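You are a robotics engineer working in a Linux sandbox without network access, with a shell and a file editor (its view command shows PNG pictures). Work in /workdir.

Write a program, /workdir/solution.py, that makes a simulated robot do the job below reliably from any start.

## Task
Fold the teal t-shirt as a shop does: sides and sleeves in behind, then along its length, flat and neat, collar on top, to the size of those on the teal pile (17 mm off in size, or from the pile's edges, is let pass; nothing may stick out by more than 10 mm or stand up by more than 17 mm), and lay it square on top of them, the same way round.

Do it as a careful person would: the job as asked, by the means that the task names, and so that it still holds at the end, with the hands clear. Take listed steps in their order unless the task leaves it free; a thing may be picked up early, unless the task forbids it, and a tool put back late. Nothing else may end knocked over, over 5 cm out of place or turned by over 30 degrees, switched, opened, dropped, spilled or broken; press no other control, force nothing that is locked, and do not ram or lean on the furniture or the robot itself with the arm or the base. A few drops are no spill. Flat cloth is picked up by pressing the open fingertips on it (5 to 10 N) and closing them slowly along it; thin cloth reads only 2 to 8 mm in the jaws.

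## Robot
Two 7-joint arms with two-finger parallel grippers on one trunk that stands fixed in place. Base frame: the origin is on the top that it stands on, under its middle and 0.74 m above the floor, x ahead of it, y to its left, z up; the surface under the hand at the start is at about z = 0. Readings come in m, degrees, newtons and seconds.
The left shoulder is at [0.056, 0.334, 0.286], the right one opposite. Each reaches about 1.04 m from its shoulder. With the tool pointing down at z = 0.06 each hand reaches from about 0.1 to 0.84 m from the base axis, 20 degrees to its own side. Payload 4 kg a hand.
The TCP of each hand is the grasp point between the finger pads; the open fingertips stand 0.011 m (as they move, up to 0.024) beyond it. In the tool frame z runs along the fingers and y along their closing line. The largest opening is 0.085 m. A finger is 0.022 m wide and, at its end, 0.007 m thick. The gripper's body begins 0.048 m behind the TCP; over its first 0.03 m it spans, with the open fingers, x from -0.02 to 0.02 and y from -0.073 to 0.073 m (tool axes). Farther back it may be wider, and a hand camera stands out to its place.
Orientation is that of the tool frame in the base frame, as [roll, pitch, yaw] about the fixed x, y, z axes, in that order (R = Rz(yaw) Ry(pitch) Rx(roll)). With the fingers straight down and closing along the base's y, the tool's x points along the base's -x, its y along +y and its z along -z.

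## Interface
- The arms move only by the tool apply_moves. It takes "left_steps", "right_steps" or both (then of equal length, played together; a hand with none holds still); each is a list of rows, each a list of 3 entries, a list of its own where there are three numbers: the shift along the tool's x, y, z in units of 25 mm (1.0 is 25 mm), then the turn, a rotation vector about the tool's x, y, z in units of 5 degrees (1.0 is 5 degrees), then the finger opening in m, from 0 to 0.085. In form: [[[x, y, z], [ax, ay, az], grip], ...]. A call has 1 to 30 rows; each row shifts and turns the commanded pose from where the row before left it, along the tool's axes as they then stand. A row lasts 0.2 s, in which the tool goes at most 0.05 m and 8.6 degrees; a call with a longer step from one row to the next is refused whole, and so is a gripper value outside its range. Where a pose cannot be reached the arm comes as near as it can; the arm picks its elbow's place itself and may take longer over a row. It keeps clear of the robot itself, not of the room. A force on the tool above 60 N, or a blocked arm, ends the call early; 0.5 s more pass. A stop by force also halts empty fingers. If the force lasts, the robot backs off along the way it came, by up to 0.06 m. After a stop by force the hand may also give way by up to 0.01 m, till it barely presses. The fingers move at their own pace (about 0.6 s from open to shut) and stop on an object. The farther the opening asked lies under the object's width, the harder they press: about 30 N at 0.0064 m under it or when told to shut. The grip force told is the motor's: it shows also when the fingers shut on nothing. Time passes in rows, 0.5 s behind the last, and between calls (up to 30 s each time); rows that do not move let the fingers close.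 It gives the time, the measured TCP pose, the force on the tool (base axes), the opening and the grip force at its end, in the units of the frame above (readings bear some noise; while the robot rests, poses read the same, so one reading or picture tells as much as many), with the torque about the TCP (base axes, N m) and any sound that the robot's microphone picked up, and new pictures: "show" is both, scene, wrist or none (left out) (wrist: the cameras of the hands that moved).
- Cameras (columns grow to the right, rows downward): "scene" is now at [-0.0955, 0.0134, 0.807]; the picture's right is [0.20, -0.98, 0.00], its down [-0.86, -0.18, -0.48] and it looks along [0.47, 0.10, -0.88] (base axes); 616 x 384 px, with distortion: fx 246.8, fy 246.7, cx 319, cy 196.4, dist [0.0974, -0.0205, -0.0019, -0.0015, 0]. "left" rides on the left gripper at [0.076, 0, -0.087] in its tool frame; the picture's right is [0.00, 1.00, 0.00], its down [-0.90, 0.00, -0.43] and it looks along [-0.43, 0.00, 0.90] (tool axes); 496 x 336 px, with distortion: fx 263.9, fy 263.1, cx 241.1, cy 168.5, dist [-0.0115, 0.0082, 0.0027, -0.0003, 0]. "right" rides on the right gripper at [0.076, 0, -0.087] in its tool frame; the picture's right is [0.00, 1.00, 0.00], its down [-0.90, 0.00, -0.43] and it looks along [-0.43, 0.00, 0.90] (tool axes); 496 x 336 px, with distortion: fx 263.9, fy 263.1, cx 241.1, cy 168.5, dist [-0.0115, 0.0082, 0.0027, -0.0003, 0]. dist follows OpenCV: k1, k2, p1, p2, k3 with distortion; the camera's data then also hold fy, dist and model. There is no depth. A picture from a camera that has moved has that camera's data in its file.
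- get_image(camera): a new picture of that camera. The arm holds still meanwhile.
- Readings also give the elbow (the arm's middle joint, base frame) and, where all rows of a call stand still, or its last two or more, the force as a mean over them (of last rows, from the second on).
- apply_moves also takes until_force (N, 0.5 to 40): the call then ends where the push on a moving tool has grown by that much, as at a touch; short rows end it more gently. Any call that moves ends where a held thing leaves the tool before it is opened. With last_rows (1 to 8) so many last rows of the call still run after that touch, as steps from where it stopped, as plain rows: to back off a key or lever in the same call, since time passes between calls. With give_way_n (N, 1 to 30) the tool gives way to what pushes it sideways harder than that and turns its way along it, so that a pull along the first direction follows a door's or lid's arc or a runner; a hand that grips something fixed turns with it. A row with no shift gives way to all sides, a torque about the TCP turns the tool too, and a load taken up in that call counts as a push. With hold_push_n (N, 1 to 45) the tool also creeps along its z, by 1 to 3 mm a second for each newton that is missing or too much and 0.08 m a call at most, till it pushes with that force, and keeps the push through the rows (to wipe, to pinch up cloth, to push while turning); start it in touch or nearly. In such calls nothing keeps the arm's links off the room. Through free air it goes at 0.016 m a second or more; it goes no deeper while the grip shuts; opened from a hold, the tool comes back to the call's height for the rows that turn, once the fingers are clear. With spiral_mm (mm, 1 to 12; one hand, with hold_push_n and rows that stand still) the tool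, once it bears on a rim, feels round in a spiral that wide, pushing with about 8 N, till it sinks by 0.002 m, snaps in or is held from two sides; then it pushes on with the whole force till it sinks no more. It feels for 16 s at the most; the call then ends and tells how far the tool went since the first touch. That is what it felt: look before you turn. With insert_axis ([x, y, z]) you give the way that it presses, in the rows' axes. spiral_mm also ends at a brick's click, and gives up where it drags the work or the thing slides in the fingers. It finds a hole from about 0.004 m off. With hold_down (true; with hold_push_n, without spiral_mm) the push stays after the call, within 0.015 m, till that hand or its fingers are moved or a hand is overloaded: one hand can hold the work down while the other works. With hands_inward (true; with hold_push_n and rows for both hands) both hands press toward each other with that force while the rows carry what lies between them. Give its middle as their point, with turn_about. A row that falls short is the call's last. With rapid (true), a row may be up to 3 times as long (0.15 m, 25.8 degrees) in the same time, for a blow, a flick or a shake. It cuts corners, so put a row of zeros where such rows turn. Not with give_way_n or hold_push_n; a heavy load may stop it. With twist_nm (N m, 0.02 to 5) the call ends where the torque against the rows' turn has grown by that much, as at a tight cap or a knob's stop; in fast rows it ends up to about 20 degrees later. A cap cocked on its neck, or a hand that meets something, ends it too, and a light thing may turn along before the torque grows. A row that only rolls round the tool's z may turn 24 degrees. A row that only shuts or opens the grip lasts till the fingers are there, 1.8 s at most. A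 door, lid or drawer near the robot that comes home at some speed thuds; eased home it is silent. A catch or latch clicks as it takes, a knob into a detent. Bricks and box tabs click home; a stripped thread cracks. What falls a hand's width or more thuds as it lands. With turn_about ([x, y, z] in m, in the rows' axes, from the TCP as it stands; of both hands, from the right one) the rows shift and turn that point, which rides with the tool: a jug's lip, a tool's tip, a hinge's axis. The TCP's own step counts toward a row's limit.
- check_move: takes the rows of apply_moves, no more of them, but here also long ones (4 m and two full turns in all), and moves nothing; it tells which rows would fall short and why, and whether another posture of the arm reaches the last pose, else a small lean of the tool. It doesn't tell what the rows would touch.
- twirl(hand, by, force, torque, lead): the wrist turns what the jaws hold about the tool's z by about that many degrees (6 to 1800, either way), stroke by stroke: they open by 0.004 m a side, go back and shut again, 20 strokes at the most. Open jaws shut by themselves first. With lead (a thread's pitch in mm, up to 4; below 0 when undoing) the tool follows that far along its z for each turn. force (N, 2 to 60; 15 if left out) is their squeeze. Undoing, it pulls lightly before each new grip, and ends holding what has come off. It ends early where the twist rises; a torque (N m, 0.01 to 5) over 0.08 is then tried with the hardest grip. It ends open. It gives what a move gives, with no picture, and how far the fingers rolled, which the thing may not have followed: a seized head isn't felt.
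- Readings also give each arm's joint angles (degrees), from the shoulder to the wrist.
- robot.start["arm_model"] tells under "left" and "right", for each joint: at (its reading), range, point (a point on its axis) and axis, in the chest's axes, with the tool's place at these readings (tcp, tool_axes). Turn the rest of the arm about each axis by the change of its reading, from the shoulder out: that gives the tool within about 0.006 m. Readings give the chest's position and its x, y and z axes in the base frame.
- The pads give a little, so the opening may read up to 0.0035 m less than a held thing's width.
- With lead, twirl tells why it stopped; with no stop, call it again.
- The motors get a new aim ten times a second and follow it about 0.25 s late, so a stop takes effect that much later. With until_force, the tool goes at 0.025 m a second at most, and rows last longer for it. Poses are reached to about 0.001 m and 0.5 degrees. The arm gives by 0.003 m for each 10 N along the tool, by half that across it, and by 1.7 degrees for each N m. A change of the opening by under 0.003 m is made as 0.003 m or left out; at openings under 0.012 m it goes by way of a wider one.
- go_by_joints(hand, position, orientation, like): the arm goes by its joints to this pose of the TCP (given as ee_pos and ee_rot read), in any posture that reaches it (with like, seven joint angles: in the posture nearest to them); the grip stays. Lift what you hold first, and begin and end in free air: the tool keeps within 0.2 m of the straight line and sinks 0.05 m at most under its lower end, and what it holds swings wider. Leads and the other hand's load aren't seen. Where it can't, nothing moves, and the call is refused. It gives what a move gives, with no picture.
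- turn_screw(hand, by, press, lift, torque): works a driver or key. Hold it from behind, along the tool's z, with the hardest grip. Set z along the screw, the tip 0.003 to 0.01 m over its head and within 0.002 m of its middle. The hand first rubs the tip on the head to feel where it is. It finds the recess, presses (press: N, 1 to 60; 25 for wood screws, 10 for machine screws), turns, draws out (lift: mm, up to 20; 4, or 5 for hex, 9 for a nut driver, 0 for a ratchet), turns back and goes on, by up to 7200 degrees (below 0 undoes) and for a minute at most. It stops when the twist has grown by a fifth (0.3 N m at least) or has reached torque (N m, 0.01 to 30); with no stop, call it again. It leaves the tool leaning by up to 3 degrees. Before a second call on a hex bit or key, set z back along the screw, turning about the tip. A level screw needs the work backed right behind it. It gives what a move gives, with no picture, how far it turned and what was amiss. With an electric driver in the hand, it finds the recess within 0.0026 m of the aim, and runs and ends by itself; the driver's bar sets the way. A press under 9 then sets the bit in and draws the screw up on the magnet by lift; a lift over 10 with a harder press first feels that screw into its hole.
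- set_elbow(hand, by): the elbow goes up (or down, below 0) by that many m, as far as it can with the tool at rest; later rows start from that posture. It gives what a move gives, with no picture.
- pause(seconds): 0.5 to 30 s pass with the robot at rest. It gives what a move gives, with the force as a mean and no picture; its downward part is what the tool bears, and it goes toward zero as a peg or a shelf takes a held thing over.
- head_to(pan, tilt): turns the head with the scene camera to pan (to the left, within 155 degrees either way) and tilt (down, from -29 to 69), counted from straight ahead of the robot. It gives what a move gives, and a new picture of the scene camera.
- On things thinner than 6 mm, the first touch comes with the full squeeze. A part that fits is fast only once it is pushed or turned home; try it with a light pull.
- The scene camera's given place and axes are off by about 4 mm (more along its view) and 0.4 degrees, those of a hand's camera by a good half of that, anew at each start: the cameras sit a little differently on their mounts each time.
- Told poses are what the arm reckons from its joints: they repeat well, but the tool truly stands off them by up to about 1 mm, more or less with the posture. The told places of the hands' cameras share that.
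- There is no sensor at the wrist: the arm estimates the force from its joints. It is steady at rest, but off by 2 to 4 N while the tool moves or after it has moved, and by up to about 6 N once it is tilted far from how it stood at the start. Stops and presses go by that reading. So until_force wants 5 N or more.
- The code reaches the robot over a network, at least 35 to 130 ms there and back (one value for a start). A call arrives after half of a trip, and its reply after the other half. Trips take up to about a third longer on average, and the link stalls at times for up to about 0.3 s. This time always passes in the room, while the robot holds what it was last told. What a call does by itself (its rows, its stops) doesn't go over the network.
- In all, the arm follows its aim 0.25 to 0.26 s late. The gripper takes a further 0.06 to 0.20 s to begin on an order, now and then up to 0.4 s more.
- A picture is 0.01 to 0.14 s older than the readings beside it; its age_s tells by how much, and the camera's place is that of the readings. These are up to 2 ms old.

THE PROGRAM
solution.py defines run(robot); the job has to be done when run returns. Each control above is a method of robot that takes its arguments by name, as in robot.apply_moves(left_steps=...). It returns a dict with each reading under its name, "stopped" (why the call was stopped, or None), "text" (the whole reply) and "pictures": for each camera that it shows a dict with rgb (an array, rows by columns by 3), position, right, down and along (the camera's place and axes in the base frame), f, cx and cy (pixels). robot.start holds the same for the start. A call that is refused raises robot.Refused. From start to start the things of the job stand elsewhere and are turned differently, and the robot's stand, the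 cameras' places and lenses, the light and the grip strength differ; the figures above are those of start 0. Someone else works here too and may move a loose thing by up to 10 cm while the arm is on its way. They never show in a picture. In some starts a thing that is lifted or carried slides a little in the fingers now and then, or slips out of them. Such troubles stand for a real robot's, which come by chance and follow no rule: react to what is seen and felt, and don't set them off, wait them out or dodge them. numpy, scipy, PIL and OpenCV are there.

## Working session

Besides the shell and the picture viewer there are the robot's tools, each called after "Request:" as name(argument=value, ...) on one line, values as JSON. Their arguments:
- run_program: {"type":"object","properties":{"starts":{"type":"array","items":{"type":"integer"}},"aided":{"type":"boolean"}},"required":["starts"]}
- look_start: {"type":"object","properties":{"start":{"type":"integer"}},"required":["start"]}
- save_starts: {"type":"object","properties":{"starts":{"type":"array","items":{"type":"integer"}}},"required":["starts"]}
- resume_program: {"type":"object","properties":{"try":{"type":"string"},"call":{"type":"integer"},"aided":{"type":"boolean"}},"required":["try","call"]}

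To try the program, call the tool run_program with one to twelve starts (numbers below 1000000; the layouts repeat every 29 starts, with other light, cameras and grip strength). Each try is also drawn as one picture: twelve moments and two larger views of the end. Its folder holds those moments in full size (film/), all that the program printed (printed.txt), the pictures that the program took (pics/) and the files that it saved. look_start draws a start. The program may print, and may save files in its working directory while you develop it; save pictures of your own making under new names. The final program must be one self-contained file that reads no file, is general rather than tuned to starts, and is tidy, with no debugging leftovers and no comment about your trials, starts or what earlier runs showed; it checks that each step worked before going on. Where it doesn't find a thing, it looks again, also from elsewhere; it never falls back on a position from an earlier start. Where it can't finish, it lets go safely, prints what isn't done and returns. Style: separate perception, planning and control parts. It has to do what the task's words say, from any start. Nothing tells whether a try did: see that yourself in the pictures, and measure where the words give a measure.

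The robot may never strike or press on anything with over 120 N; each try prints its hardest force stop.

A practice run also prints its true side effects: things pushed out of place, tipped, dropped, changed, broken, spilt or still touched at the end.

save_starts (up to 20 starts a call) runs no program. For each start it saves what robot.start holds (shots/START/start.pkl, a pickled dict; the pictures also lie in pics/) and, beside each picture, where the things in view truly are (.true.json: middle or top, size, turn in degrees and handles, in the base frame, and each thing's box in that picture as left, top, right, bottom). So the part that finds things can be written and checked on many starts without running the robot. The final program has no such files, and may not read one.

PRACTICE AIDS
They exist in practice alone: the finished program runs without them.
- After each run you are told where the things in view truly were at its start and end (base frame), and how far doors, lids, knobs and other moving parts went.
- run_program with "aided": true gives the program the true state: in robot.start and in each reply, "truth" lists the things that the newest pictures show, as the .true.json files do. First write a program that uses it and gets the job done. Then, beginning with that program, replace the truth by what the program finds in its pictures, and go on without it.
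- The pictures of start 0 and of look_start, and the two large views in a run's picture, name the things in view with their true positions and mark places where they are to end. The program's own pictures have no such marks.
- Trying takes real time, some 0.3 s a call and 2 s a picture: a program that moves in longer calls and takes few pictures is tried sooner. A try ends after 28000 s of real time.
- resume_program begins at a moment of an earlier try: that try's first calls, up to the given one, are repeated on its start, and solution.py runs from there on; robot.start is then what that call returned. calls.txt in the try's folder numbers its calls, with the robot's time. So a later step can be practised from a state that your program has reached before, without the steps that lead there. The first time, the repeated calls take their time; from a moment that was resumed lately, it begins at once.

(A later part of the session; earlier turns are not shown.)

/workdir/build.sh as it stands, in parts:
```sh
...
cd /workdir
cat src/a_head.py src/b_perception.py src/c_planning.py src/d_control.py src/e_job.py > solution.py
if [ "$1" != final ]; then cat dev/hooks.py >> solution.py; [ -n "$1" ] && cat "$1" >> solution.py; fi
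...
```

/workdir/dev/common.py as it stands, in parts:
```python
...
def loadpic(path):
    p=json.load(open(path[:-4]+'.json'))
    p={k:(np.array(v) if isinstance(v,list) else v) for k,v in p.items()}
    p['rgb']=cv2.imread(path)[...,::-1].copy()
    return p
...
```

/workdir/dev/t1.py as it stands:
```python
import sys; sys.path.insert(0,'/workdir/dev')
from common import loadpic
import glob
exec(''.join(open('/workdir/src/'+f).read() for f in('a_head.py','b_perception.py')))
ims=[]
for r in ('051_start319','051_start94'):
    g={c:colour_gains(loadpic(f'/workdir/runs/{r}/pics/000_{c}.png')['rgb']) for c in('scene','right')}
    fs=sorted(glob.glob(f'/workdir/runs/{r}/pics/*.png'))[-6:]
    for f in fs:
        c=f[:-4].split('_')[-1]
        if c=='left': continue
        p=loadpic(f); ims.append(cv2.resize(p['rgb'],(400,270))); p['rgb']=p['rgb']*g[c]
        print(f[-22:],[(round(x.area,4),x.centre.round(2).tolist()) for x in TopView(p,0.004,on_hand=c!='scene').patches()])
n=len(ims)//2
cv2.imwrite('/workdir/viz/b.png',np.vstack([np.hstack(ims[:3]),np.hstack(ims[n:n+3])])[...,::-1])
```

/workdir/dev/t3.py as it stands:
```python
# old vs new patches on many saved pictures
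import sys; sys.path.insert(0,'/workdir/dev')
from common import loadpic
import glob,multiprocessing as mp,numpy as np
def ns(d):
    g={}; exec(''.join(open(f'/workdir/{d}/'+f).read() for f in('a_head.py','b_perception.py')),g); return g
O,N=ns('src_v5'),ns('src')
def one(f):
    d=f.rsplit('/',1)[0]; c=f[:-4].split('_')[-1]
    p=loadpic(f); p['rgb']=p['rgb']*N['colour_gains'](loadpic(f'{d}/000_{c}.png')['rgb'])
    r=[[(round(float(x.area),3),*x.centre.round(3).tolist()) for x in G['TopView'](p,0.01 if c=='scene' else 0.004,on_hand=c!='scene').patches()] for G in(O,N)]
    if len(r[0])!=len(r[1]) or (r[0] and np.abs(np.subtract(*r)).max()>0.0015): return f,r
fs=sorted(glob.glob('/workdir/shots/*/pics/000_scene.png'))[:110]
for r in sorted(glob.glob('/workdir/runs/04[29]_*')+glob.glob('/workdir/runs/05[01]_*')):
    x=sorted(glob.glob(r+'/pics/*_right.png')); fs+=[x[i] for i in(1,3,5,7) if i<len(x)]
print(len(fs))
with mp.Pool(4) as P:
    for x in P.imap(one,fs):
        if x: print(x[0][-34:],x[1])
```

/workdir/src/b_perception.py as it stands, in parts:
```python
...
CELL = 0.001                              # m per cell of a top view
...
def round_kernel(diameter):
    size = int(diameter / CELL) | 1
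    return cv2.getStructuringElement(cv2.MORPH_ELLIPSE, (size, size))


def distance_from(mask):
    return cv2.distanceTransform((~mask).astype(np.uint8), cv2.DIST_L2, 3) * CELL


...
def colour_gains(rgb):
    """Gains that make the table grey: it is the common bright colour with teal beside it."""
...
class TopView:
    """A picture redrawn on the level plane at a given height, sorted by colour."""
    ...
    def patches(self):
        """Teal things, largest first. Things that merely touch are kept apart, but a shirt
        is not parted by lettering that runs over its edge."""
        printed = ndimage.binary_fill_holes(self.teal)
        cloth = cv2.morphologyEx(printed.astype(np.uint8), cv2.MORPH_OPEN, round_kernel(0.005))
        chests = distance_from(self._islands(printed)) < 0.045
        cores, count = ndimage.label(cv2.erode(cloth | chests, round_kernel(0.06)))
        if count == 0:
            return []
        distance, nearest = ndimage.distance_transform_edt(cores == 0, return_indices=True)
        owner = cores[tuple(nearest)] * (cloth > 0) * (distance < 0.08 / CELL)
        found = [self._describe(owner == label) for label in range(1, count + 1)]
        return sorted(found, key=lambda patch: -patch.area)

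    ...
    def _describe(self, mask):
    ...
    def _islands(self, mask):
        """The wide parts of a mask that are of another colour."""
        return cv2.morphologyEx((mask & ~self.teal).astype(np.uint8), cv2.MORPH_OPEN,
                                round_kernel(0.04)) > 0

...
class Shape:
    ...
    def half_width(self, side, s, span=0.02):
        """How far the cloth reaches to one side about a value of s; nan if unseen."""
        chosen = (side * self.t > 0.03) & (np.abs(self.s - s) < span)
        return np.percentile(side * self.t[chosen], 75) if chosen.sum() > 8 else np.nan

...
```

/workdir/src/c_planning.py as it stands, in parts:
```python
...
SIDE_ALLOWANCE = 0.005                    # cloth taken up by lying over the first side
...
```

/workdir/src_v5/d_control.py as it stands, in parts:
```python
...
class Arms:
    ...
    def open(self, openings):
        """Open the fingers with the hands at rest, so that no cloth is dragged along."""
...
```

```bash
cd /workdir && cat src/a_head.py src/c_planning.py
```

```text
"""Fold the teal t-shirt as a shop does and lay it on the teal pile.

The shirt stays face up throughout. Each fold is draped: both hands pinch the
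fold line, lift it till the part beyond hangs free, and lay it back so that
this part ends up underneath. The lengthwise fold is draped straight onto the
pile.
"""
from collections import namedtuple
from contextlib import suppress

import cv2
import numpy as np
from scipy import ndimage
from scipy.spatial.transform import Rotation

HANDS = ("left", "right")
SIDE_OF = {"left": 1, "right": -1}
HAND_ON = {1: "left", -1: "right"}
TOLERANCE = 0.017                         # m that the size or an edge may be off
UP = np.array([0.0, 0.0, 1.0])


class Failure(Exception):
    """A step did not work; the text says what is wrong."""


class Setback(Failure):
    """A step did not work, but can be tried again."""


def unit(vector):
    return vector / np.linalg.norm(vector)


def turn(axis, degrees):
    return Rotation.from_rotvec(np.radians(degrees) * unit(axis)).as_matrix()


class Frame:
    """Level axes on a shirt: s runs from the collar to the hem, t to the left."""

    def __init__(self, origin, heading):
        self.origin = np.array([origin[0], origin[1], 0.0])
        self.heading = heading
        self.along, self.across = turn(UP, heading).T[:2]

    def point(self, s, t, z=0.0):
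        return self.origin + s * self.along + t * self.across + z * UP

    def coordinates(self, points):
        offset = np.asarray(points)[..., :2] - self.origin[:2]
        return offset @ self.along[:2], offset @ self.across[:2]


# --------------------------------------------------------------------------
# Planning
# --------------------------------------------------------------------------

OPEN, SHUT = 0.085, 0.0
FINGER_WIDTH, FINGER_THICKNESS = 0.022, 0.007
CAMERA_MOUNT = np.array([0.076, 0.0, -0.087])
FINGERS_DOWN = np.diag([-1.0, 1.0, -1.0])
SHORTEST_STRETCH, LONGEST_STRETCH = 0.375, 0.955      # shares of the arm's length

PINCH_OPENING = 0.06                      # wide enough to gather every layer
HOVER = 0.10

SIDE_AT_SHOULDER, SIDE_AT_HEM = 0.05, 0.02    # pinches, m from the shirt's ends
SIDE_GATHER = 0.028                       # the pinch moves inward: the body stays put
SIDE_DRAG = 0.008                         # pulls the front taut at the end
HEM_LAG = 0.02                            # the short flap at the hem lands early, so taut
SHOULDER_SPREAD, HEM_SPREAD = 0.02, 0.028     # the folded sides open this far in the air
SIDE_ALLOWANCE = 0.005                    # cloth taken up by lying over the first side
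# (inward, up) for the pinch: the sleeve hangs free, and a finished fold stays down.
FIRST_SWING = [(0.095, 0.095), (0.19, 0.19), (0.16, 0.16)]
SECOND_SWING = [(0.0675, 0.0925), (0.135, 0.185), (0.155, 0.16)]

MIDDLE_INSET = 0.047                      # pinches, m from the strip's edges
MIDDLE_ALLOWANCE = 0.003                  # cloth taken up by the bend of the fold
HANDS_APART = 45                          # degrees between two hands side by side
LAY_SHORT = 0.037                         # the gathered ridge unrolls this far
LAY_PITCH = 20                            # degrees that the wrists lead the fingertips

PAT_PITCH, PAT_INSET = 0.028, 0.013
TUCK_PITCH = 0.0235
TUCK_DEPTH = 0.009                        # pushed cloth springs back this far

Pose = namedtuple("Pose", "position rotation opening")
Pile = namedtuple("Pile", "frame length width top")
Drape = namedtuple("Drape", "hover touch drift carry lay withdraw put_back")


def fingertip_length(opening):
    """How far the fingertips stand beyond the TCP; they swing forward as they shut."""
    return np.sqrt(0.057 ** 2 - (opening / 2 - 0.0053) ** 2) - 0.0328


def pointing_down(yaw):
    """Fingers down; at yaw 180 they close along y and the camera is on the far side."""
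    return turn(UP, yaw) @ FINGERS_DOWN


def fingertips_at(point, rotation, opening):
    """The pose with the fingertips over a point and their lowest corner level with it."""
    corner = FINGER_WIDTH / 2 * abs(rotation[2, 0])
    return Pose(point - fingertip_length(opening) * rotation[:, 2] + corner * UP,
                rotation, opening)


def raised(pose, by):
    return pose._replace(position=pose.position + by * UP)


def rest_pose(hand, yaw=180.0):
    return Pose(np.array([0.42, SIDE_OF[hand] * 0.33, 0.26]), pointing_down(yaw), OPEN)


class Reach:
    """What an arm can reach, judged by the distance from its shoulder to its wrist."""

    def __init__(self, start, hand):
        model = start["arm_model"][hand]
        joints = np.asarray(model["point"], float)
        self.shoulder = (np.asarray(start["chest position"])
                         + joints[1] @ np.asarray(start["chest axes"]))
        self.hand_length = np.linalg.norm(np.asarray(model["tcp"]) - joints[5])
        self.arm_length = (np.linalg.norm(joints[3] - joints[1])
                           + np.linalg.norm(joints[5] - joints[3]))

    def stretch(self, pose):
        wrist = pose.position - self.hand_length * pose.rotation[:, 2]
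        return np.linalg.norm(wrist - self.shoulder) / self.arm_length

    def leaned(self, point, rotation, opening, axis=None):
        """The fingertips at a point, the hand leaned just enough to keep it in reach."""
        toward = np.cross(-rotation[:, 2], self.shoulder - point)
        axis = toward if axis is None else axis * np.sign(axis @ toward)
        if self.stretch(fingertips_at(point, rotation, opening)) < SHORTEST_STRETCH:
            axis = -axis
        for degrees in range(0, 52, 2):
            pose = fingertips_at(point, turn(axis, degrees) @ rotation, opening)
            if SHORTEST_STRETCH <= self.stretch(pose) <= LONGEST_STRETCH:
                break
        return pose


def look_pose(reach, frame, far_edge, height):
    """The hand camera over a thing, with the thing's far edge near the picture's top."""
    for tilt in range(0, 32, 2):
        rotation = pointing_down(frame.heading + 180) @ turn(np.array([0, 1.0, 0]), tilt)
        camera = frame.point(far_edge - height * np.tan(np.radians(tilt)), 0, height)
        pose = Pose(camera - rotation @ CAMERA_MOUNT, rotation, OPEN)
        if reach.stretch(pose) <= 0.87:
            break
    return pose


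def side_fold_line(shape, side, width, second):
    """Where one side is to be folded, as (s, half width) at the shoulder and at the hem."""
    line = []
    for s, spread in ((shape.collar + SIDE_AT_SHOULDER, SHOULDER_SPREAD),
                      (shape.end - SIDE_AT_HEM, HEM_SPREAD)):
        half = (width - spread) / 2
        if second:
            missing = half - shape.half_width(-side, s, 0.015)
            half += SIDE_ALLOWANCE + np.clip(np.nan_to_num(missing), -0.016, 0.016)
        line.append((s, half))
    return line


def plan_side_fold(reach, point, frame, side, second, lag):
    """One hand's part in draping a side of the shirt underneath."""
    outward = side * frame.across
    grip = reach.leaned(point, pointing_down(frame.heading + 180), PINCH_OPENING,
                        axis=frame.across).rotation

    def at(out, up, opening=SHUT):
        return reach.leaned(point + (out - SIDE_GATHER) * outward + up * UP, grip, opening)

    swing = SECOND_SWING if second else FIRST_SWING
    inward, up = swing[-1]
    return Drape(hover=[at(SIDE_GATHER, HOVER, OPEN)],
                 touch=[at(SIDE_GATHER, HOVER / 2, PINCH_OPENING),
                        fingertips_at(point + 0.004 * UP, grip, PINCH_OPENING)],
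                 drift=-SIDE_GATHER * outward,
                 carry=[at(-a, b) for a, b in swing[:-1]],
                 lay=[at(-inward, up), at(-inward / 2 - lag, up / 2 + 0.006), at(0, 0.012),
                      at(SIDE_DRAG, 0.012)],
                 withdraw=[at(0.05, 0.018, 0.025), at(0.05, 0.18, 0.025)],
                 put_back=[at(SIDE_GATHER, 0.012)])


def overhang(shape, side, line):
    """How far the cloth reaches beyond the line that a side was to be folded on."""
    places = np.linspace(shape.collar + 0.04, shape.end - 0.02, 12)
    beyond = [shape.half_width(side, s) - np.interp(s, *np.transpose(line)) for s in places]
    return np.nanmax(beyond + [0.0])


def side_by_side(frame, side, lean, pitch=0.0):
    """Fingers that close along the shirt, the wrist leaned out to its own side."""
    return (turn(frame.across, pitch) @ turn(frame.along, -side * lean)
            @ pointing_down(frame.heading + 90))


def share_leans(reaches, shape, pile):
    """The arm far from the pile leans as much as it can; this helps it reach over there."""
    point = shape.frame.point(shape.collar + pile.length, 0.035, 0.02)
    for lean in range(HANDS_APART, 0, -3):
        pose = fingertips_at(point, side_by_side(shape.frame, 1, lean), SHUT)
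        if reaches["left"].stretch(pose) >= SHORTEST_STRETCH:
            break
    return {"left": lean, "right": HANDS_APART - lean}


def plan_length_fold(reach, shape, pile, side, lean):
    """One hand's part in lifting the strip by its middle and draping it onto the pile."""
    fold = shape.collar + pile.length + MIDDLE_ALLOWANCE
    left, right = (shape.half_width(k, fold, 0.03) for k in (1, -1))
    offset = side * ((left + right) / 2 - MIDDLE_INSET)
    point = shape.frame.point(fold, (left - right) / 2 + offset)
    hang = max(shape.end - fold, fold - shape.collar)
    run = hang - 0.015

    def on_table(up, opening=SHUT, ahead=0.0):
        return fingertips_at(point + up * UP + ahead * shape.frame.along,
                             side_by_side(shape.frame, side, lean), opening)

    def on_pile(back, up, opening=SHUT, pitch=LAY_PITCH, aside=0.0):
        place = pile.frame.point(pile.length / 2 - LAY_SHORT - back, offset + aside,
                                 pile.top + up)
        return reach.leaned(place, side_by_side(pile.frame, side, lean, pitch), opening)

    return Drape(hover=[on_table(HOVER, OPEN)],
                 touch=[on_table(HOVER / 2, PINCH_OPENING), on_table(0.004, PINCH_OPENING)],
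                 drift=np.zeros(3),
                 carry=[on_table(hang + 0.04), on_pile(run, hang + 0.02, pitch=0, aside=0.07)],
                 lay=[on_pile(run, hang + 0.01), on_pile(run, run - 0.005),
                      on_pile(run / 2 + 0.012, run / 2 + 0.008), on_pile(0.025, 0.02),
                      on_pile(0, 0.02)],
                 withdraw=[on_pile(-0.03, 0.04, 0.03), on_pile(-0.03, 0.16, 0.03, pitch=0)],
                 put_back=[on_table(0.02, ahead=PINCH_OPENING / 2)])


def plan_patting(reach, stack, pile):
    """Poses on the folded edges and the chest, left and right in turn so the pulls cancel."""
    sides = [(s, side * (stack.half_width(side, s, 0.012) - PAT_INSET))
             for s in np.arange(stack.collar + 0.06, stack.end - 0.02, PAT_PITCH)
             for side in (1, -1)]
    middle = stack.frame.coordinates(stack.middle().origin)[1]
    end = [(stack.end - PAT_INSET, middle + side * t)
           for t in (0.06, 0.036, 0.012) for side in (1, -1)]
    chest = [(s, middle + t) for s in (0.02, -0.01, -0.04) for t in (0.045, 0.01)]
    points = [stack.frame.point(s, t) for s, t in sides + end + chest if np.isfinite(t)]
    limits = np.array([pile.length, pile.width]) / 2 - 0.012
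    on_pile = np.clip(np.transpose(pile.frame.coordinates(points)), -limits, limits)
    upright = pointing_down(pile.frame.heading + 180)
    return [reach.leaned(pile.frame.point(s, t, pile.top), upright, SHUT) for s, t in on_pile]


def plan_tucks(reach, stack, pile, slack):
    """Ways for the shut fingers to push in what reaches too far beyond the pile's sides."""
    s, t = pile.frame.coordinates(stack.patch.outline)
    upright = pointing_down(pile.frame.heading + 180)
    ways = []
    for side in (1, -1):
        for place in np.arange(pile.length / 2 - 0.022, -pile.length / 2 + 0.01, -TUCK_PITCH):
            edge = np.max(side * t[np.abs(s - place) < TUCK_PITCH / 2], initial=0.0)
            if edge > pile.width / 2 + slack:
                start, end = edge + 0.02, pile.width / 2 + FINGER_THICKNESS - TUCK_DEPTH
                ways.append([reach.leaned(pile.frame.point(place, side * out, pile.top + up),
                                          upright, SHUT)
                             for out, up in ((start, 0.06), (start, 0.003), (end, 0.003),
                                             (start, 0.003), (start, 0.06))])
    return ways


def stack_faults(stack, shirt, pile):
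    """What is wrong with the shirt on the pile, in words.

    The pile shows around a shirt that is too short, so the collar is placed by the print.
    """
    s, t = pile.frame.coordinates(stack.patch.outline)
    collar = pile.frame.coordinates(stack.frame.point(shirt.collar, 0))[0]
    edges = np.array([[-collar, s.max()], [-t.min(), t.max()]])
    errors = edges - np.array([[pile.length], [pile.width]]) / 2
    faults = []
    if np.abs(errors.sum(axis=1)).max() > TOLERANCE:
        faults.append("the shirt measures {:.0f} x {:.0f} mm".format(*1000 * edges.sum(axis=1)))
    if np.abs(errors).max() > TOLERANCE:
        faults.append(f"an edge lies {1000 * np.abs(errors).max():.0f} mm off the pile's")
    return faults
```

```bash
cd /workdir && cat src/d_control.py
```

```text
# --------------------------------------------------------------------------
# Control
# --------------------------------------------------------------------------

ROWS_PER_CALL = 30
HELD_GAP = 0.0012                         # m between the jaws with cloth in them
ELBOW_OUT = [-45, 35, -80, 95, 35, 80, -40]


def rows_between(start, poses):
    """Rows for apply_moves: each one a step in the axes of the pose before it."""
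    rows = []
    for before, pose in zip([start] + poses, poses):
        shift = before.rotation.T @ (pose.position - before.position)
        twist = Rotation.from_matrix(before.rotation.T @ pose.rotation).as_rotvec(degrees=True)
        rows.append([(shift / 0.025).tolist(), (twist / 5).tolist(), float(pose.opening)])
    return rows


def subdivide(starts, ways, step, degrees=8.0):
    """Cut the hands' ways into rows, so that they pass their waypoints together."""
    paths = {hand: [] for hand in ways}
    here = dict(starts)
    for waypoints in zip(*ways.values()):
        goals = dict(zip(ways, waypoints))
        twists = {hand: Rotation.from_matrix(here[hand].rotation.T @ goal.rotation).as_rotvec()
                  for hand, goal in goals.items()}
        count = int(np.ceil(max(
            max(np.linalg.norm(goal.position - here[hand].position) / step,
                np.degrees(np.linalg.norm(twists[hand])) / degrees, 1e-3)
            for hand, goal in goals.items())))
        for hand, goal in goals.items():
            start = here[hand]
            paths[hand] += [
                Pose(start.position + share * (goal.position - start.position),
                     start.rotation @ Rotation.from_rotvec(share * twists[hand]).as_matrix(),
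                     goal.opening)
                for share in np.arange(1, count + 1) / count]
        here = goals
    return paths


class Arms:
    """Moves the two hands and checks that they went where they were told."""

    def __init__(self, robot):
        self.robot = robot
        self.reading = robot.start
        self.opening = dict.fromkeys(HANDS, OPEN)
        self.reach = {hand: Reach(robot.start, hand) for hand in HANDS}

    def pose(self, hand):
        rotation = Rotation.from_euler("xyz", self.reading[hand + "_ee_rot"], degrees=True)
        return Pose(np.array(self.reading[hand + "_ee_pos"], float), rotation.as_matrix(),
                    self.opening[hand])

    def holds(self, hand):
        return self.opening[hand] == SHUT and self.reading[hand + "_finger_gap"] > HELD_GAP

    def touched_height(self, hand):
        """Height of the soft thing that the fingertips press on, as it stands unloaded."""
        pose = self.pose(hand)
        dent = 0.001 + 0.0004 * max(self.reading[hand + "_ft_force"][2], 0.0)
        return pose.position[2] + fingertip_length(pose.opening) * pose.rotation[2, 2] + dent

    def follow(self, ways, step=0.04, carrying=False):
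        """Take the hands through their waypoints; ways maps a hand to a list of poses."""
        starts = {hand: self.pose(hand) for hand in ways}
        paths = subdivide(starts, ways, step)
        rows = {hand: rows_between(starts[hand], path) for hand, path in paths.items()}
        total = len(next(iter(rows.values())))
        for first in range(0, total, ROWS_PER_CALL):
            last = min(first + ROWS_PER_CALL, total)
            self.reading = self.robot.apply_moves(
                **{hand + "_steps": rows[hand][first:last] for hand in rows})
            for hand, path in paths.items():
                self.opening[hand] = path[last - 1].opening
            if carrying and not all(self.holds(hand) for hand in ways):
                raise Setback("the cloth slipped out of the fingers")
            if self.reading["stopped"]:
                raise Failure(f"a move was stopped: {self.reading['stopped']}")
            for hand, path in paths.items():
                if np.linalg.norm(self.pose(hand).position - path[last - 1].position) > 0.02:
                    raise Failure(f"the {hand} hand could not reach its place")

    def pinch(self, drifts, push):
        """Press the open fingertips on the cloth and close them slowly along it.

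        Each hand moves by its drift meanwhile, and draws back as its fingers grow longer.
        """
        steps = {}
        for hand, drift in drifts.items():
            opening = self.opening[hand]
            gaps = np.array([opening] * 4 + [*np.arange(opening - 0.005, 0.011, -0.005)]
                            + [SHUT] * 3)
            shifts = np.outer(-np.diff(gaps) / opening, self.pose(hand).rotation.T @ drift)
            shifts[:, 2] += 2.5e-5 - np.diff(fingertip_length(gaps))
            steps[hand + "_steps"] = [[(shift / 0.025).tolist(), [0.0] * 3, float(gap)]
                                      for shift, gap in zip(shifts, gaps[1:])]
            self.opening[hand] = SHUT
        self.reading = self.robot.apply_moves(hold_push_n=push, **steps)
        return all(self.holds(hand) for hand in drifts)

    def press(self, hand, depth, force):
        """Lower a hand slowly, by depth at the most; tells whether it met that force."""
        pose = self.pose(hand)
        count = int(np.ceil(depth / 0.005))
        way = [raised(pose, -depth * (k + 1) / count) for k in range(count)]
        self.reading = self.robot.apply_moves(until_force=force,
                                              **{hand + "_steps": rows_between(pose, way)})
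        return bool(self.reading["stopped"])

    def open(self, openings):
        """Open the fingers with the hands at rest, so that no cloth is dragged along."""
        self.opening.update(openings)
        for _ in range(3):
            self.reading = self.robot.apply_moves(
                **{hand + "_steps": [[[0.0] * 3, [0.0] * 3, gap]]
                   for hand, gap in openings.items()})
            if all(self.reading[hand + "_finger_gap"] > gap - 0.006
                   for hand, gap in openings.items()):
                return
        raise Failure("the fingers did not open")

    def open_and_raise(self, hands):
        """Let go where the hands are and take them straight up, clear of the cloth."""
        self.open({hand: max(self.opening[hand], 0.03) for hand in hands})
        poses = {hand: self.pose(hand) for hand in hands}
        self.follow({hand: [raised(pose, max(0.0, 0.2 - pose.position[2]))]
                     for hand, pose in poses.items()})

    def swing_to(self, hand, pose, like=ELBOW_OUT):
        """Go to a pose in free air by the joints, with the elbow out to the side."""
        angles = Rotation.from_matrix(pose.rotation).as_euler("xyz", degrees=True)
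        self.reading = self.robot.go_by_joints(
            hand=hand, position=pose.position.tolist(), orientation=angles.tolist(), like=like)
```

```bash
cd /workdir && cat src/e_job.py
```

```text
# --------------------------------------------------------------------------
# The job
# --------------------------------------------------------------------------

ATTEMPTS, TUCK_ROUNDS = 4, 2
HEAD_TURNS = [(0, 60), (-35, 55), (35, 55), (0, 40)]      # pan, tilt
CLOTH_HEIGHT = 0.004
PILE_HEIGHT_GUESS = 0.035
EDGE_BELOW_TOP = 0.011                    # m from a folded shirt's top to its outline
ROUNDED_EDGES = 0.008                     # m of a folded shirt's size that the outline misses
PINCH_PUSH, PAT_PUSH, TOUCH_PUSH = 8.0, 10.0, 6.0
MOVED_AREA = 0.0016                       # m^2 of changed picture that mean a move
MOVED_DISTANCE, MOVED_ANGLE = 0.014, 5.0
SLID_DISTANCE = 0.02                      # m that the print of the folded strip may seem off
OVERHANG_LIMIT = 0.018
LOOSE_SLACK, FINAL_SLACK = 0.011, 0.007   # m beyond the pile, before and after flattening


class Job:
    """The steps of the job. The right hand's camera measures both the shirt and the
    pile, so that its own error drops out when the one is laid on the other."""

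    def __init__(self, robot):
        self.robot = robot
        self.arms = Arms(robot)
        self.cameras = Cameras(robot)
        self.shirt = self.shirt_view = None
        self.pile = self.pile_view = None
        self.plans = {}
        self.seen_unmoved = False

    # Looking

    def survey(self, folded, first_look=False):
        """Rough place of the pile or the shirt; the head turns till it sees it."""
        for pan_tilt in [None] * first_look + HEAD_TURNS:
            patch = pick_patch(self.cameras.from_head(pan_tilt).patches(), folded)
            if patch is not None:
                return Frame(patch.centre, 0.0)
        raise Failure(f"the teal {'pile' if folded else 'shirt'} is nowhere in sight")

    def observe(self, frame, folded, level):
        """The view and the shape of the pile or the shirt, expected about a frame's origin."""
        far_edge = 0.13 if folded else 0.235
        for attempt in range(ATTEMPTS):
            pose = look_pose(self.arms.reach["right"], frame, far_edge, 0.42 + 0.03 * attempt)
            self.arms.follow({"right": [pose]})
            view = self.cameras.from_hand("right", level)
            patch = pick_patch(view.patches(), folded, near=frame.origin)
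            try:
                if patch is None:
                    raise Failure("the cloth is not where it was")
                if folded and len(patch.hidden):
                    raise Failure("a part of the pile is out of sight")
                return view, Shape(patch)
            except Failure as failure:
                reason = failure
            if patch is None or attempt == 1:
                self.rest("right")
                frame = self.survey(folded)
            else:
                frame = Frame(patch.centre, frame.heading)
        raise reason

    def look_at_shirt(self, frame=None):
        self.shirt_view, self.shirt = self.observe(frame or self.shirt.middle(), False,
                                                   CLOTH_HEIGHT)

    def look_at_pile(self, frame, top):
        self.pile_view, shape = self.observe(frame, True, top - EDGE_BELOW_TOP)
        width = shape.width((shape.collar + shape.end) / 2, shape.length / 3)
        self.pile = Pile(shape.middle(), shape.length + ROUNDED_EDGES, width + ROUNDED_EDGES, top)

    def look_at_stack(self):
        return self.observe(self.pile.frame, True, self.pile.top + 0.012)[1]

    def measure_pile(self, frame):
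        """The pile's height by touch, and its place and size by sight."""
        self.look_at_pile(frame, PILE_HEIGHT_GUESS)
        for _ in range(ATTEMPTS):
            frame = self.pile.frame
            above = self.arms.reach["right"].leaned(frame.point(0, 0, 0.14),
                                                    pointing_down(frame.heading + 180), SHUT)
            self.arms.follow({"right": [above]})
            touched = self.arms.press("right", 0.13, TOUCH_PUSH)
            top = self.arms.touched_height("right")
            self.arms.follow({"right": [above]})
            self.look_at_pile(frame, top if touched else PILE_HEIGHT_GUESS)
            if touched and np.linalg.norm(self.pile.frame.origin - frame.origin) < 0.03:
                return
        raise Failure("the pile's top could not be felt")

    def hand_views(self, level):
        return [self.cameras.from_hand(hand, level) for hand in HANDS]

    def check_shirt_unmoved(self, by_print):
        """From just above the cloth: does it still lie as it was seen?

        A strip that slid along its length shows the same edges; only its print tells.
        """
        views = self.hand_views(CLOTH_HEIGHT)
        for hand, view in zip(HANDS, views):
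            if view.contradiction(self.shirt_view, self.arms.pose(hand).position) > MOVED_AREA:
                raise Setback("the shirt has been moved")
        if by_print:
            old = self.shirt.frame
            new = find_print(views, self.shirt_view, old)
            if new is None or np.linalg.norm(new.origin - old.origin) > SLID_DISTANCE:
                raise Setback("the shirt has been moved")

    def follow_pile(self):
        """With the shirt in the hands: find the pile again, in case it has been moved."""
        old = self.pile.frame
        new = find_print(self.hand_views(self.pile.top - EDGE_BELOW_TOP), self.pile_view, old)
        if new is None:
            raise Failure("the pile is no longer in sight")
        if (np.linalg.norm(new.origin - old.origin) > MOVED_DISTANCE
                or abs(new.heading - old.heading) > MOVED_ANGLE):
            self.pile = self.pile._replace(frame=new)

    # Handling

    def stage(self, name):
        return {hand: getattr(plan, name) for hand, plan in self.plans.items()}

    def rest(self, *hands):
        for hand in hands:
            self.arms.follow({hand: [rest_pose(hand)]})

    def lift(self, print_in_sight=False):
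        self.arms.follow(self.stage("hover"))
        if not self.seen_unmoved:
            self.check_shirt_unmoved(print_in_sight)
        self.arms.follow(self.stage("touch"))
        if not self.arms.pinch(self.stage("drift"), PINCH_PUSH):
            raise Setback("the fingers did not catch the cloth")
        self.arms.follow(self.stage("carry"), step=0.03, carrying=True)

    def lay(self):
        self.arms.follow(self.stage("lay"), step=0.022, carrying=True)
        ways = self.stage("withdraw")
        self.arms.open({hand: way[0].opening for hand, way in ways.items()})
        self.arms.follow(ways, step=0.022)

    def tuck_in(self, slack):
        """Push in what reaches beyond the pile's sides; gives the shape that results."""
        stack = self.look_at_stack()
        for _ in range(TUCK_ROUNDS):
            ways = plan_tucks(self.arms.reach["right"], stack, self.pile, slack)
            if not ways:
                break
            for way in ways:
                self.arms.follow({"right": way[:1]})
                self.arms.follow({"right": way[1:]}, step=0.015)
            stack = self.look_at_stack()
        return stack

    def let_go(self):
        """Put held cloth back on the table, open the hands and take them away."""
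        if any(self.arms.holds(hand) for hand in self.plans):
            with suppress(Failure, self.robot.Refused):
                self.arms.follow(self.stage("put_back"), step=0.022)
        hands = list(self.plans or HANDS)
        self.plans = {}
        with suppress(Failure, self.robot.Refused):
            self.arms.open_and_raise(hands)
            self.rest(*hands)

    # Steps

    def get_ready(self):
        for hand in HANDS:
            try:
                self.arms.swing_to(hand, rest_pose(hand))
            except self.robot.Refused:
                self.rest(hand)
        self.measure_pile(self.survey(folded=True, first_look=True))
        self.look_at_shirt(self.survey(folded=False, first_look=True))

    def fold_side(self, side, second):
        at_shoulder, at_hem = HAND_ON[-side], HAND_ON[side]
        frame = self.shirt.frame
        line = side_fold_line(self.shirt, side, self.pile.width, second)
        self.plans = {hand: plan_side_fold(self.arms.reach[hand], frame.point(s, side * half),
                                           frame, side, second, lag)
                      for hand, (s, half), lag in zip((at_shoulder, at_hem), line, (0, HEM_LAG))}
        self.rest("right")
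        self.arms.follow({at_hem: self.plans[at_hem].hover})
        self.lift()
        self.lay()
        self.rest(at_shoulder, at_hem)
        self.look_at_shirt()
        if overhang(self.shirt, side, line) > OVERHANG_LIMIT:
            raise Setback("cloth still reaches beyond the fold")

    def fold_onto_pile(self):
        self.look_at_pile(self.pile.frame, self.pile.top)
        self.rest("right")
        leans = share_leans(self.arms.reach, self.shirt, self.pile)

        def plan():
            return {hand: plan_length_fold(self.arms.reach[hand], self.shirt, self.pile,
                                           SIDE_OF[hand], leans[hand]) for hand in HANDS}

        self.plans = plan()
        self.lift(print_in_sight=True)
        self.follow_pile()
        self.plans = plan()
        self.lay()
        self.plans = {}
        self.arms.follow({"left": [rest_pose("left", 90)]})

    def pat_down(self):
        """Flatten the folds with light presses; a stray corner would droop, so it goes in first."""
        stack = self.tuck_in(LOOSE_SLACK)
        back_up = []
        for pose in plan_patting(self.arms.reach["right"], stack, self.pile):
            self.arms.follow({"right": back_up + [raised(pose, 0.055), raised(pose, 0.024)]})
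            self.arms.press("right", 0.025, PAT_PUSH)
            back_up = [raised(pose, 0.055)]
        self.arms.follow({"right": [raised(back_up[0], HOVER)]})

    def square_up(self):
        faults = stack_faults(self.tuck_in(FINAL_SLACK), self.shirt, self.pile)
        if faults:
            raise Failure("; ".join(faults))

    def persist(self, step):
        """Do a step; after a setback let go, look at the shirt and do it again."""
        self.seen_unmoved = False
        for _ in range(ATTEMPTS - 1):
            try:
                return step()
            except Setback:
                self.let_go()
                before = self.shirt.frame.origin
                self.look_at_shirt()
                self.seen_unmoved = np.linalg.norm(self.shirt.frame.origin - before) < 0.005
        return step()


def run(robot):
    job = Job(robot)
    steps = [("find the pile and the shirt", job.get_ready),
             ("fold the left side in", lambda: job.fold_side(1, second=False)),
             ("fold the right side in", lambda: job.fold_side(-1, second=True)),
             ("fold the shirt onto the pile", job.fold_onto_pile),
             ("flatten it", job.pat_down),
             ("square it with the pile", job.square_up)]
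    for index, (_, step) in enumerate(steps):
        try:
            job.persist(step)
        except (Failure, robot.Refused) as failure:
            job.let_go()
            print(f"Not done ({failure}):", ", ".join(name for name, _ in steps[index:]))
            return
    print("The shirt lies folded on the pile.")
```

```bash
cd /workdir && cat > dev/t4.py <<'E'
import sys; sys.path.insert(0,'/workdir/dev')
from common import loadpic
exec(''.join(open('/workdir/src/'+f).read() for f in('a_head.py','b_perception.py')))
ims=[]
for r in ('051_start319','051_start94'):
    g=colour_gains(loadpic(f'/workdir/runs/{r}/pics/000_right.png')['rgb'])
    p=loadpic(f'/workdir/runs/{r}/pics/056_right.png'); p['rgb']=p['rgb']*g
    v=TopView(p,0.004)
    printed=ndimage.binary_fill_holes(v.teal)
    isl=v._islands(printed)
    im=np.clip(v.rgb,0,255).astype(np.uint8)
    m=np.dstack([printed*120+isl*120,v.teal*200,isl*255]).astype(np.uint8)
    c=np.argwhere(v.teal&v.seen).mean(0).astype(int)
    sl=np.s_[max(c[0]-330,0):c[0]+330,c[1]-200:c[1]+200]
    ims.append(np.hstack([cv2.resize(im[sl],(400,660)),cv2.resize(m[sl],(400,660))]))
cv2.imwrite('/workdir/viz/b.png',np.hstack(ims)[::-1,::-1,::-1])
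E
python3 dev/t4.py
```

```text
(no output)
```

View /workdir/viz/b.png

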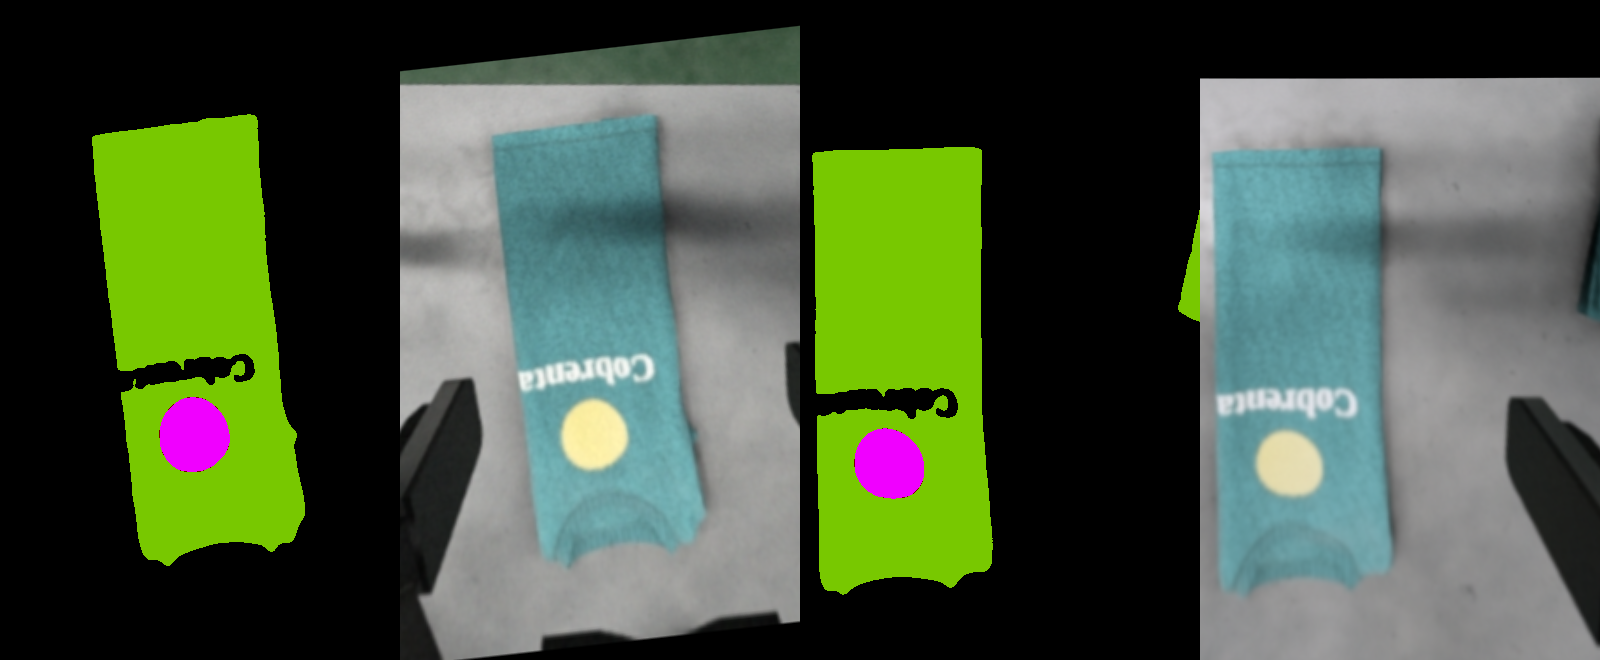

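```bash
cd /workdir && python3 - <<'E'
p='src/b_perception.py'
s=open(p).read()
old=s[s.index("        chests = distance_from(self._islands(printed))"):s.index("        return sorted(found, key=lambda patch: -patch.area)")]
new='''        mended = (cv2.morphologyEx(cloth, cv2.MORPH_CLOSE, round_kernel(0.04))
                  & (distance_from(self._islands(printed)) < 0.06))
        cores, count = ndimage.label(cv2.erode(cloth | mended, round_kernel(0.06)))
        if count == 0:
            return []
        distance, nearest = ndimage.distance_transform_edt(cores == 0, return_indices=True)
        owner = cores[tuple(nearest)] * (cloth > 0) * (distance < 0.08 / CELL)
        found = [self._describe(owner == label) for label in np.unique(owner[owner > 0])]
'''
open(p,'w').write(s.replace(old,new))
E
python3 dev/t1.py && time python3 dev/t3.py
```

```text
319/pics/042_right.png [(np.float64(0.0592), [0.49, 0.0])]
319/pics/056_right.png [(np.float64(0.0726), [0.39, 0.04]), (np.float64(0.0261), [0.52, -0.32])]
319/pics/058_scene.png [(np.float64(0.0735), [0.4, 0.06]), (np.float64(0.0406), [0.54, -0.32])]
319/pics/059_scene.png [(np.float64(0.0737), [0.41, 0.05]), (np.float64(0.0409), [0.55, -0.33])]
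319/pics/060_scene.png [(np.float64(0.0729), [0.39, 0.06]), (np.float64(0.0432), [0.54, -0.32])]
319/pics/061_scene.png [(np.float64(0.0736), [0.4, 0.06]), (np.float64(0.0418), [0.55, -0.32])]
t94/pics/042_right.png [(np.float64(0.056), [0.46, 0.05]), (np.float64(0.0019), [0.35, 0.13])]
t94/pics/056_right.png [(np.float64(0.0699), [0.36, 0.09]), (np.float64(0.0305), [0.3, -0.32])]
t94/pics/058_scene.png [(np.float64(0.0739), [0.37, 0.09]), (np.float64(0.0448), [0.32, -0.33])]
t94/pics/059_scene.png [(np.float64(0.073), [0.36, 0.09]), (np.float64(0.044), [0.31, -0.32])]
t94/pics/060_scene.png [(np.float64(0.0749), [0.38, 0.09]), (np.float64(0.0452), [0.32, -0.33])]
t94/pics/061_scene.png [(np.float64(0.0738), [0.37, 0.08]), (np.float64(0.0445), [0.31, -0.33])]
294
uns/049_start95/pics/057_right.png [[(0.075, 0.44, 0.105), (0.038, 0.497, -0.246), (0.002, 0.607, -0.295)], [(0.075, 0.44, 0.105), (0.039, 0.501, -0.248)]]
ns/051_start319/pics/056_right.png [[(0.041, 0.488, 0.043), (0.029, 0.264, 0.04), (0.026, 0.516, -0.317)], [(0.073, 0.393, 0.043), (0.026, 0.516, -0.317)]]
uns/051_start94/pics/056_right.png [[(0.039, 0.45, 0.099), (0.031, 0.305, -0.318), (0.028, 0.23, 0.073)], [(0.07, 0.357, 0.089), (0.031, 0.305, -0.318)]]
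real	3m32.404s
user	6m33.588s
sys	0m16.666s
```

```bash
cd /workdir && cat dev/folds.py; cat dev/hooks.py; cat dev/y.py; python3 dev/folds.py 051 2>&1 | tail -40
```

```text
import glob,re,numpy as np,ast,sys,warnings
warnings.simplefilter('ignore')
np.set_printoptions(linewidth=200,suppress=True,precision=0)
A=[]
for r in sorted(x for a in sys.argv[1:] for x in glob.glob(f'/workdir/runs/{a}_*')):
    ls=[l for l in open(r+'/log.txt') if l.startswith('SHIRT')]
    if len(ls)!=3: continue
    row=[]
    for l in ls:
        m=re.search(r'hd (\S+) col (\S+) len (\S+) L (.*) R (.*) top (\S+) corners (.*)',l)
        f=lambda x:(list(map(float,x.split()))+[np.nan])[:7]
        row.append([float(m.group(1)),*f(m.group(4)),*f(m.group(5)),*ast.literal_eval(m.group(7))[:2]])
    A.append(row)
A=np.array(A); A[:,:,0]-=A[:,:1,0]; print(len(A)); print(np.nanmean(A,0)[1:]); print(np.nanstd(A,0)[1:])


# ======== DEV HOOKS ========
import time as _time, traceback as _tb, pickle as _pk
_T0=_time.time()
_LOG=open('log.txt','w')
def L(*a):
    print(*a,file=_LOG,flush=True)
def P(*a):
    print(*a); L(*a)
def _wrap_robot(robot):
    class W:
        n=0
        def __getattr__(s,k):
            v=getattr(robot,k)
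            if k in('apply_moves','go_by_joints','set_elbow','pause','check_move','get_image','head_to'):
                def f(**kw):
                    r=v(**kw); W.n+=1
                    caller=[x.name for x in _tb.extract_stack()[:-1] if 'solution' in x.filename and x.name not in('run','do','f','g','_run','<lambda>')]
                    if 'left_ee_pos' in r:
                        L(f"#{W.n} [{_time.time()-_T0:.0f}] t={r['t']:.1f} {k} {'/'.join(caller)} stop={r['stopped']}")
                        for h in HANDS:
                            if h+'_steps' in kw or kw.get('hand')==h:
                                L(f"     {h[0]} p={r[h+'_ee_pos']} F={r[h+'_ft_force']} gap={r[h+'_finger_gap']} j={[round(x) for x in r[h+'_joint angles']]}")
                    else: L(f"#{W.n} {k} {'/'.join(caller)} {r['text'][:300] if k=='check_move' else ''}")
                    for t in r.get('truth') or []:
                        if isinstance(t,dict) and t.get('name')=='teal t-shirt' and r.get('pictures'): _STATE['truth']=t; L('     TRUE',t)
                    if k!='check_move':
                        ex=[l for l in r['text'].split('\n') if l.strip() and not l.startswith(('left_','right_','chest','head','t:','truth','left joints','right joints'))]
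                        if ex and k!='get_image': L('     TEXT',[e[:200] for e in ex])
                    return r
                return f
            return v
    return W()
def _desc(sh):
    ss=[sh.collar+x for x in(0.04,0.1,0.16,0.22,0.3,0.37,0.43) if sh.collar+x<sh.end]
    return 'disc %s hd %.1f col %.0f len %.0f L %s R %s'%((sh.frame.origin[:2]*1000).round().astype(int).tolist(),sh.frame.heading,sh.collar*1000,sh.length*1000,*[' '.join('%.0f'%(1000*sh.half_width(k,s,0.012)) for s in ss) for k in(1,-1)])
def _after(cls,name,fn):
    o=getattr(cls,name)
    def g(self,*a,**k):
        r=o(self,*a,**k); fn(self,r); return r
    setattr(cls,name,g)
_STATE={}
def _pile(j,r):
    p=j.pile; _STATE['pile']=(p.frame.origin,p.frame.heading,p.length,p.width,p.top); _pk.dump(_STATE,open('state.pkl','wb'))
    L('PILE',p.frame.origin.round(4),'%.1f %.3f x %.3f top %.3f'%(p.frame.heading,p.length,p.width,p.top))
def _stack(j,sh):
    s,t=j.pile.frame.coordinates(sh.patch.outline); d=j.pile.frame.coordinates(sh.frame.origin)
    P('STACK s %.0f..%.0f t %.0f..%.0f disc %.0f %.0f dh %.1f | %s'%(s.min()*1e3,s.max()*1e3,t.min()*1e3,t.max()*1e3,d[0]*1e3,d[1]*1e3,sh.frame.heading-j.pile.frame.heading,_desc(sh)))
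    t=_STATE.get('truth')
    if t:
        s_,t_=j.pile.frame.coordinates(t['corners']); P('  top %.0f corners'%(t['top_z']*1e3),[(int(a*1e3),int(b*1e3)) for a,b in zip(s_,t_)])
_after(Job,'look_at_pile',_pile)
_after(Job,'look_at_shirt',lambda j,r:L('SHIRT',_desc(j.shirt),'top',_STATE.get('truth',{}).get('top_z'),'corners',[int(x*1e3) for x in j.shirt.frame.coordinates(_STATE['truth']['own_corners'])[1]] if 'truth' in _STATE else ''))
_after(TopView,'contradiction',lambda v,r:L('NOTE contra %.1f'%(r*1e4)))
_after(Job,'look_at_stack',_stack)
_run=run
def run(robot):
    if '_VARY' in globals():
        o=_VARY(int(abs(robot.start['left_ee_pos'][0])*1e4)); globals().update(o); P('VARY',o)
    try: _run(_wrap_robot(robot))
    except Exception: P(_tb.format_exc()[-900:])
def _hook_apex():
    o=Job.lay
    def g(j,plans):
        if j.arms.pose('right').position[2]>0.26:
            for c in('scene','left','right'): j.arms.picture(c)
        o(j,plans)
    Job.lay=g
_o=overhang
_after(Job,'let_go',lambda j,r:P('LET GO'))
_after(Job,'pat_down',lambda j,r:L('NOTE patted'))
def print(*a,**k):
    import builtins
    if 'file' in k or not str(a[0]).startswith(('STACK','  top')): builtins.print(*a,**k)
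8
[[   1.   86.   84.   80.   75.   75.   76.   78.  145.   nan   nan  166.  167.  168.  157. -170.    6.]
 [   0.   82.   83.   82.   80.   80.   80.   77.   92.   90.   87.   88.   87.   86.   85.  -23.    5.]]
[[ 0.  2.  1.  2.  1.  1.  1.  1.  4. nan nan  1.  1.  2. 12.  3.  4.]
 [ 1.  2.  2.  3.  3.  3.  4.  3.  4.  4.  4.  4.  4.  3.  5.  7.  7.]]
```

```bash
cd /workdir && for r in runs/051_*; do echo $r; grep -h '^SHIRT' $r/log.txt | cut -c1-170; done
```

```text
runs/051_start106
SHIRT disc [259, -1] hd 2.1 col -134 len 441 L 149 nan nan 164 164 164 145 R 141 nan nan 164 165 165 147 top 0.008 corners [-168, 165, 249, -254]
SHIRT disc [254, 7] hd 2.8 col -127 len 437 L 87 84 80 75 75 77 78 R 148 nan nan 166 168 169 146 top 0.02 corners [-174, 12, -68, -251]
SHIRT disc [246, 2] hd 1.4 col -116 len 433 L 84 85 85 85 84 85 82 R 85 84 80 79 79 80 74 top 0.026 corners [-9, 16, 28, 57]
runs/051_start115
SHIRT disc [322, -42] hd -3.9 col -136 len 445 L 133 nan nan 166 166 166 166 R 149 nan nan nan 165 165 165 top 0.008 corners [-168, 164, 249, -255]
SHIRT disc [321, -34] hd -3.5 col -131 len 443 L 88 86 82 78 76 76 79 R 146 nan nan 166 167 168 168 top 0.023 corners [-172, 3, -68, -252]
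SHIRT disc [311, -37] hd -3.2 col -120 len 437 L 85 85 84 81 79 80 79 R 88 88 85 85 86 86 86 top 0.025 corners [-21, 3, 15, 59]
runs/051_start306
SHIRT disc [286, -61] hd 2.2 col -133 len 439 L 148 nan nan 163 164 164 144 R 139 nan nan 164 164 164 145 top 0.009 corners [-166, 166, 251, -252]
SHIRT disc [284, -53] hd 2.9 col -127 len 435 L 84 82 77 74 74 75 76 R 149 nan nan 164 165 166 143 top 0.02 corners [-169, 7, -68, -249]
SHIRT disc [276, -56] hd 2.9 col -118 len 431 L 81 83 81 80 79 80 75 R 95 91 88 89 88 89 82 top 0.023 corners [-23, 6, 9, 49]
runs/051_start312
SHIRT disc [294, -18] hd -1.3 col -137 len 449 L 136 nan nan 166 167 167 167 R 147 nan nan nan 167 167 167 top 0.008 corners [-164, 168, 252, -251]
SHIRT disc [293, -10] hd -0.4 col -132 len 448 L 88 86 81 75 74 75 76 R 149 nan nan 168 168 169 169 top 0.021 corners [-167, 0, -67, -249]
SHIRT disc [286, -21] hd -1.1 col -126 len 445 L 83 83 84 80 82 83 80 R 89 89 85 86 87 87 91 top 0.027 corners [-24, 12, -66, 44]
runs/051_start318
SHIRT disc [324, -44] hd -3.8 col -136 len 444 L 128 nan nan 165 165 165 165 R 150 nan nan nan 165 165 165 top 0.008 corners [-166, 166, 252, -252]
SHIRT disc [323, -39] hd -3.0 col -129 len 441 L 87 84 78 74 72 74 78 R 144 nan nan 165 167 169 148 top 0.023 corners [-172, 11, -65, -248]
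SHIRT disc [319, -37] hd -4.6 col -124 len 438 L 81 82 81 83 82 81 78 R 94 89 86 86 85 83 84 top 0.023 corners [-17, 12, -32, 48]
runs/051_start319
SHIRT disc [300, 45] hd 0.3 col -137 len 447 L 143 nan nan nan 166 165 166 R 125 nan nan nan 166 166 166 top 0.009 corners [-164, 168, 253, -250]
SHIRT disc [297, 53] hd 0.5 col -131 len 445 L 86 84 81 77 73 73 79 R 141 nan nan nan 163 162 162 top 0.023 corners [-159, 3, -59, -247]
runs/051_start321
SHIRT disc [316, -15] hd 5.1 col -137 len 446 L 150 nan nan nan 166 166 166 R 127 nan nan 166 166 166 166 top 0.01 corners [-164, 168, 254, -250]
SHIRT disc [312, -9] hd 5.8 col -132 len 444 L 85 84 78 74 76 77 78 R 144 nan nan 167 168 169 170 top 0.021 corners [-168, 5, -70, -248]
SHIRT disc [306, -17] hd 4.9 col -123 len 441 L 84 86 84 81 80 78 76 R 92 92 90 90 87 87 87 top 0.028 corners [-28, 0, 1, 44]
runs/051_start323
SHIRT disc [326, 33] hd 3.5 col -138 len 449 L 144 nan nan nan 166 166 166 R 123 nan nan 167 166 166 166 top 0.008 corners [-164, 167, 255, -249]
SHIRT disc [323, 39] hd 4.0 col -134 len 448 L 85 84 79 76 76 77 77 R 136 nan nan nan 168 169 169 top 0.02 corners [-167, 3, -67, -247]
SHIRT disc [321, 35] hd 3.5 col -130 len 446 L 82 81 79 78 75 72 71 R 100 98 93 95 93 89 91 top 0.024 corners [-34, -8, -72, 49]
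runs/051_start89
SHIRT disc [320, -13] hd 5.1 col -135 len 442 L 149 nan nan nan 164 164 157 R 128 nan nan 165 165 165 164 top 0.01 corners [-167, 166, 252, -253]
SHIRT disc [316, -5] hd 4.8 col -129 len 438 L 82 84 81 77 75 76 78 R 143 nan nan 164 165 165 146 top 0.02 corners [-167, 7, -66, -249]
SHIRT disc [313, -7] hd 5.7 col -124 len 434 L 80 79 76 75 77 77 77 R 93 92 88 90 89 90 86 top 0.027 corners [-25, 0, -74, 49]
runs/051_start94
SHIRT disc [264, 83] hd 5.7 col -136 len 441 L 145 nan nan nan 162 162 144 R 123 nan nan 164 164 164 146 top 0.008 corners [-164, 169, 253, -250]
SHIRT disc [263, 92] hd 6.5 col -130 len 439 L 81 80 79 79 75 73 77 R 138 nan nan 160 158 156 123 top 0.024 corners [-154, 4, -69, -247]
```

```bash
cd /workdir && cp -r src src_v6 && python3 - <<'E'
p='src/c_planning.py'
s=open(p).read()
old='''        if second:
            missing = half - shape.half_width(-side, s, 0.015)
            half += SIDE_ALLOWANCE + np.clip(np.nan_to_num(missing), -0.016, 0.016)
        line.append((s, half))
'''
new='''        if second:
            missing = half - shape.half_width(-side, s, 0.015)
            half += np.clip(np.nan_to_num(missing), -0.016, 0.016)
        line.append((s, half + SIDE_ALLOWANCE))
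'''
assert old in s
s=s.replace(old,new).replace("# cloth taken up by lying over the first side","# cloth taken up by the bend of a side")
open(p,'w').write(s)
E
./build.sh dev/y.py
```

```text
1059 solution.py
```

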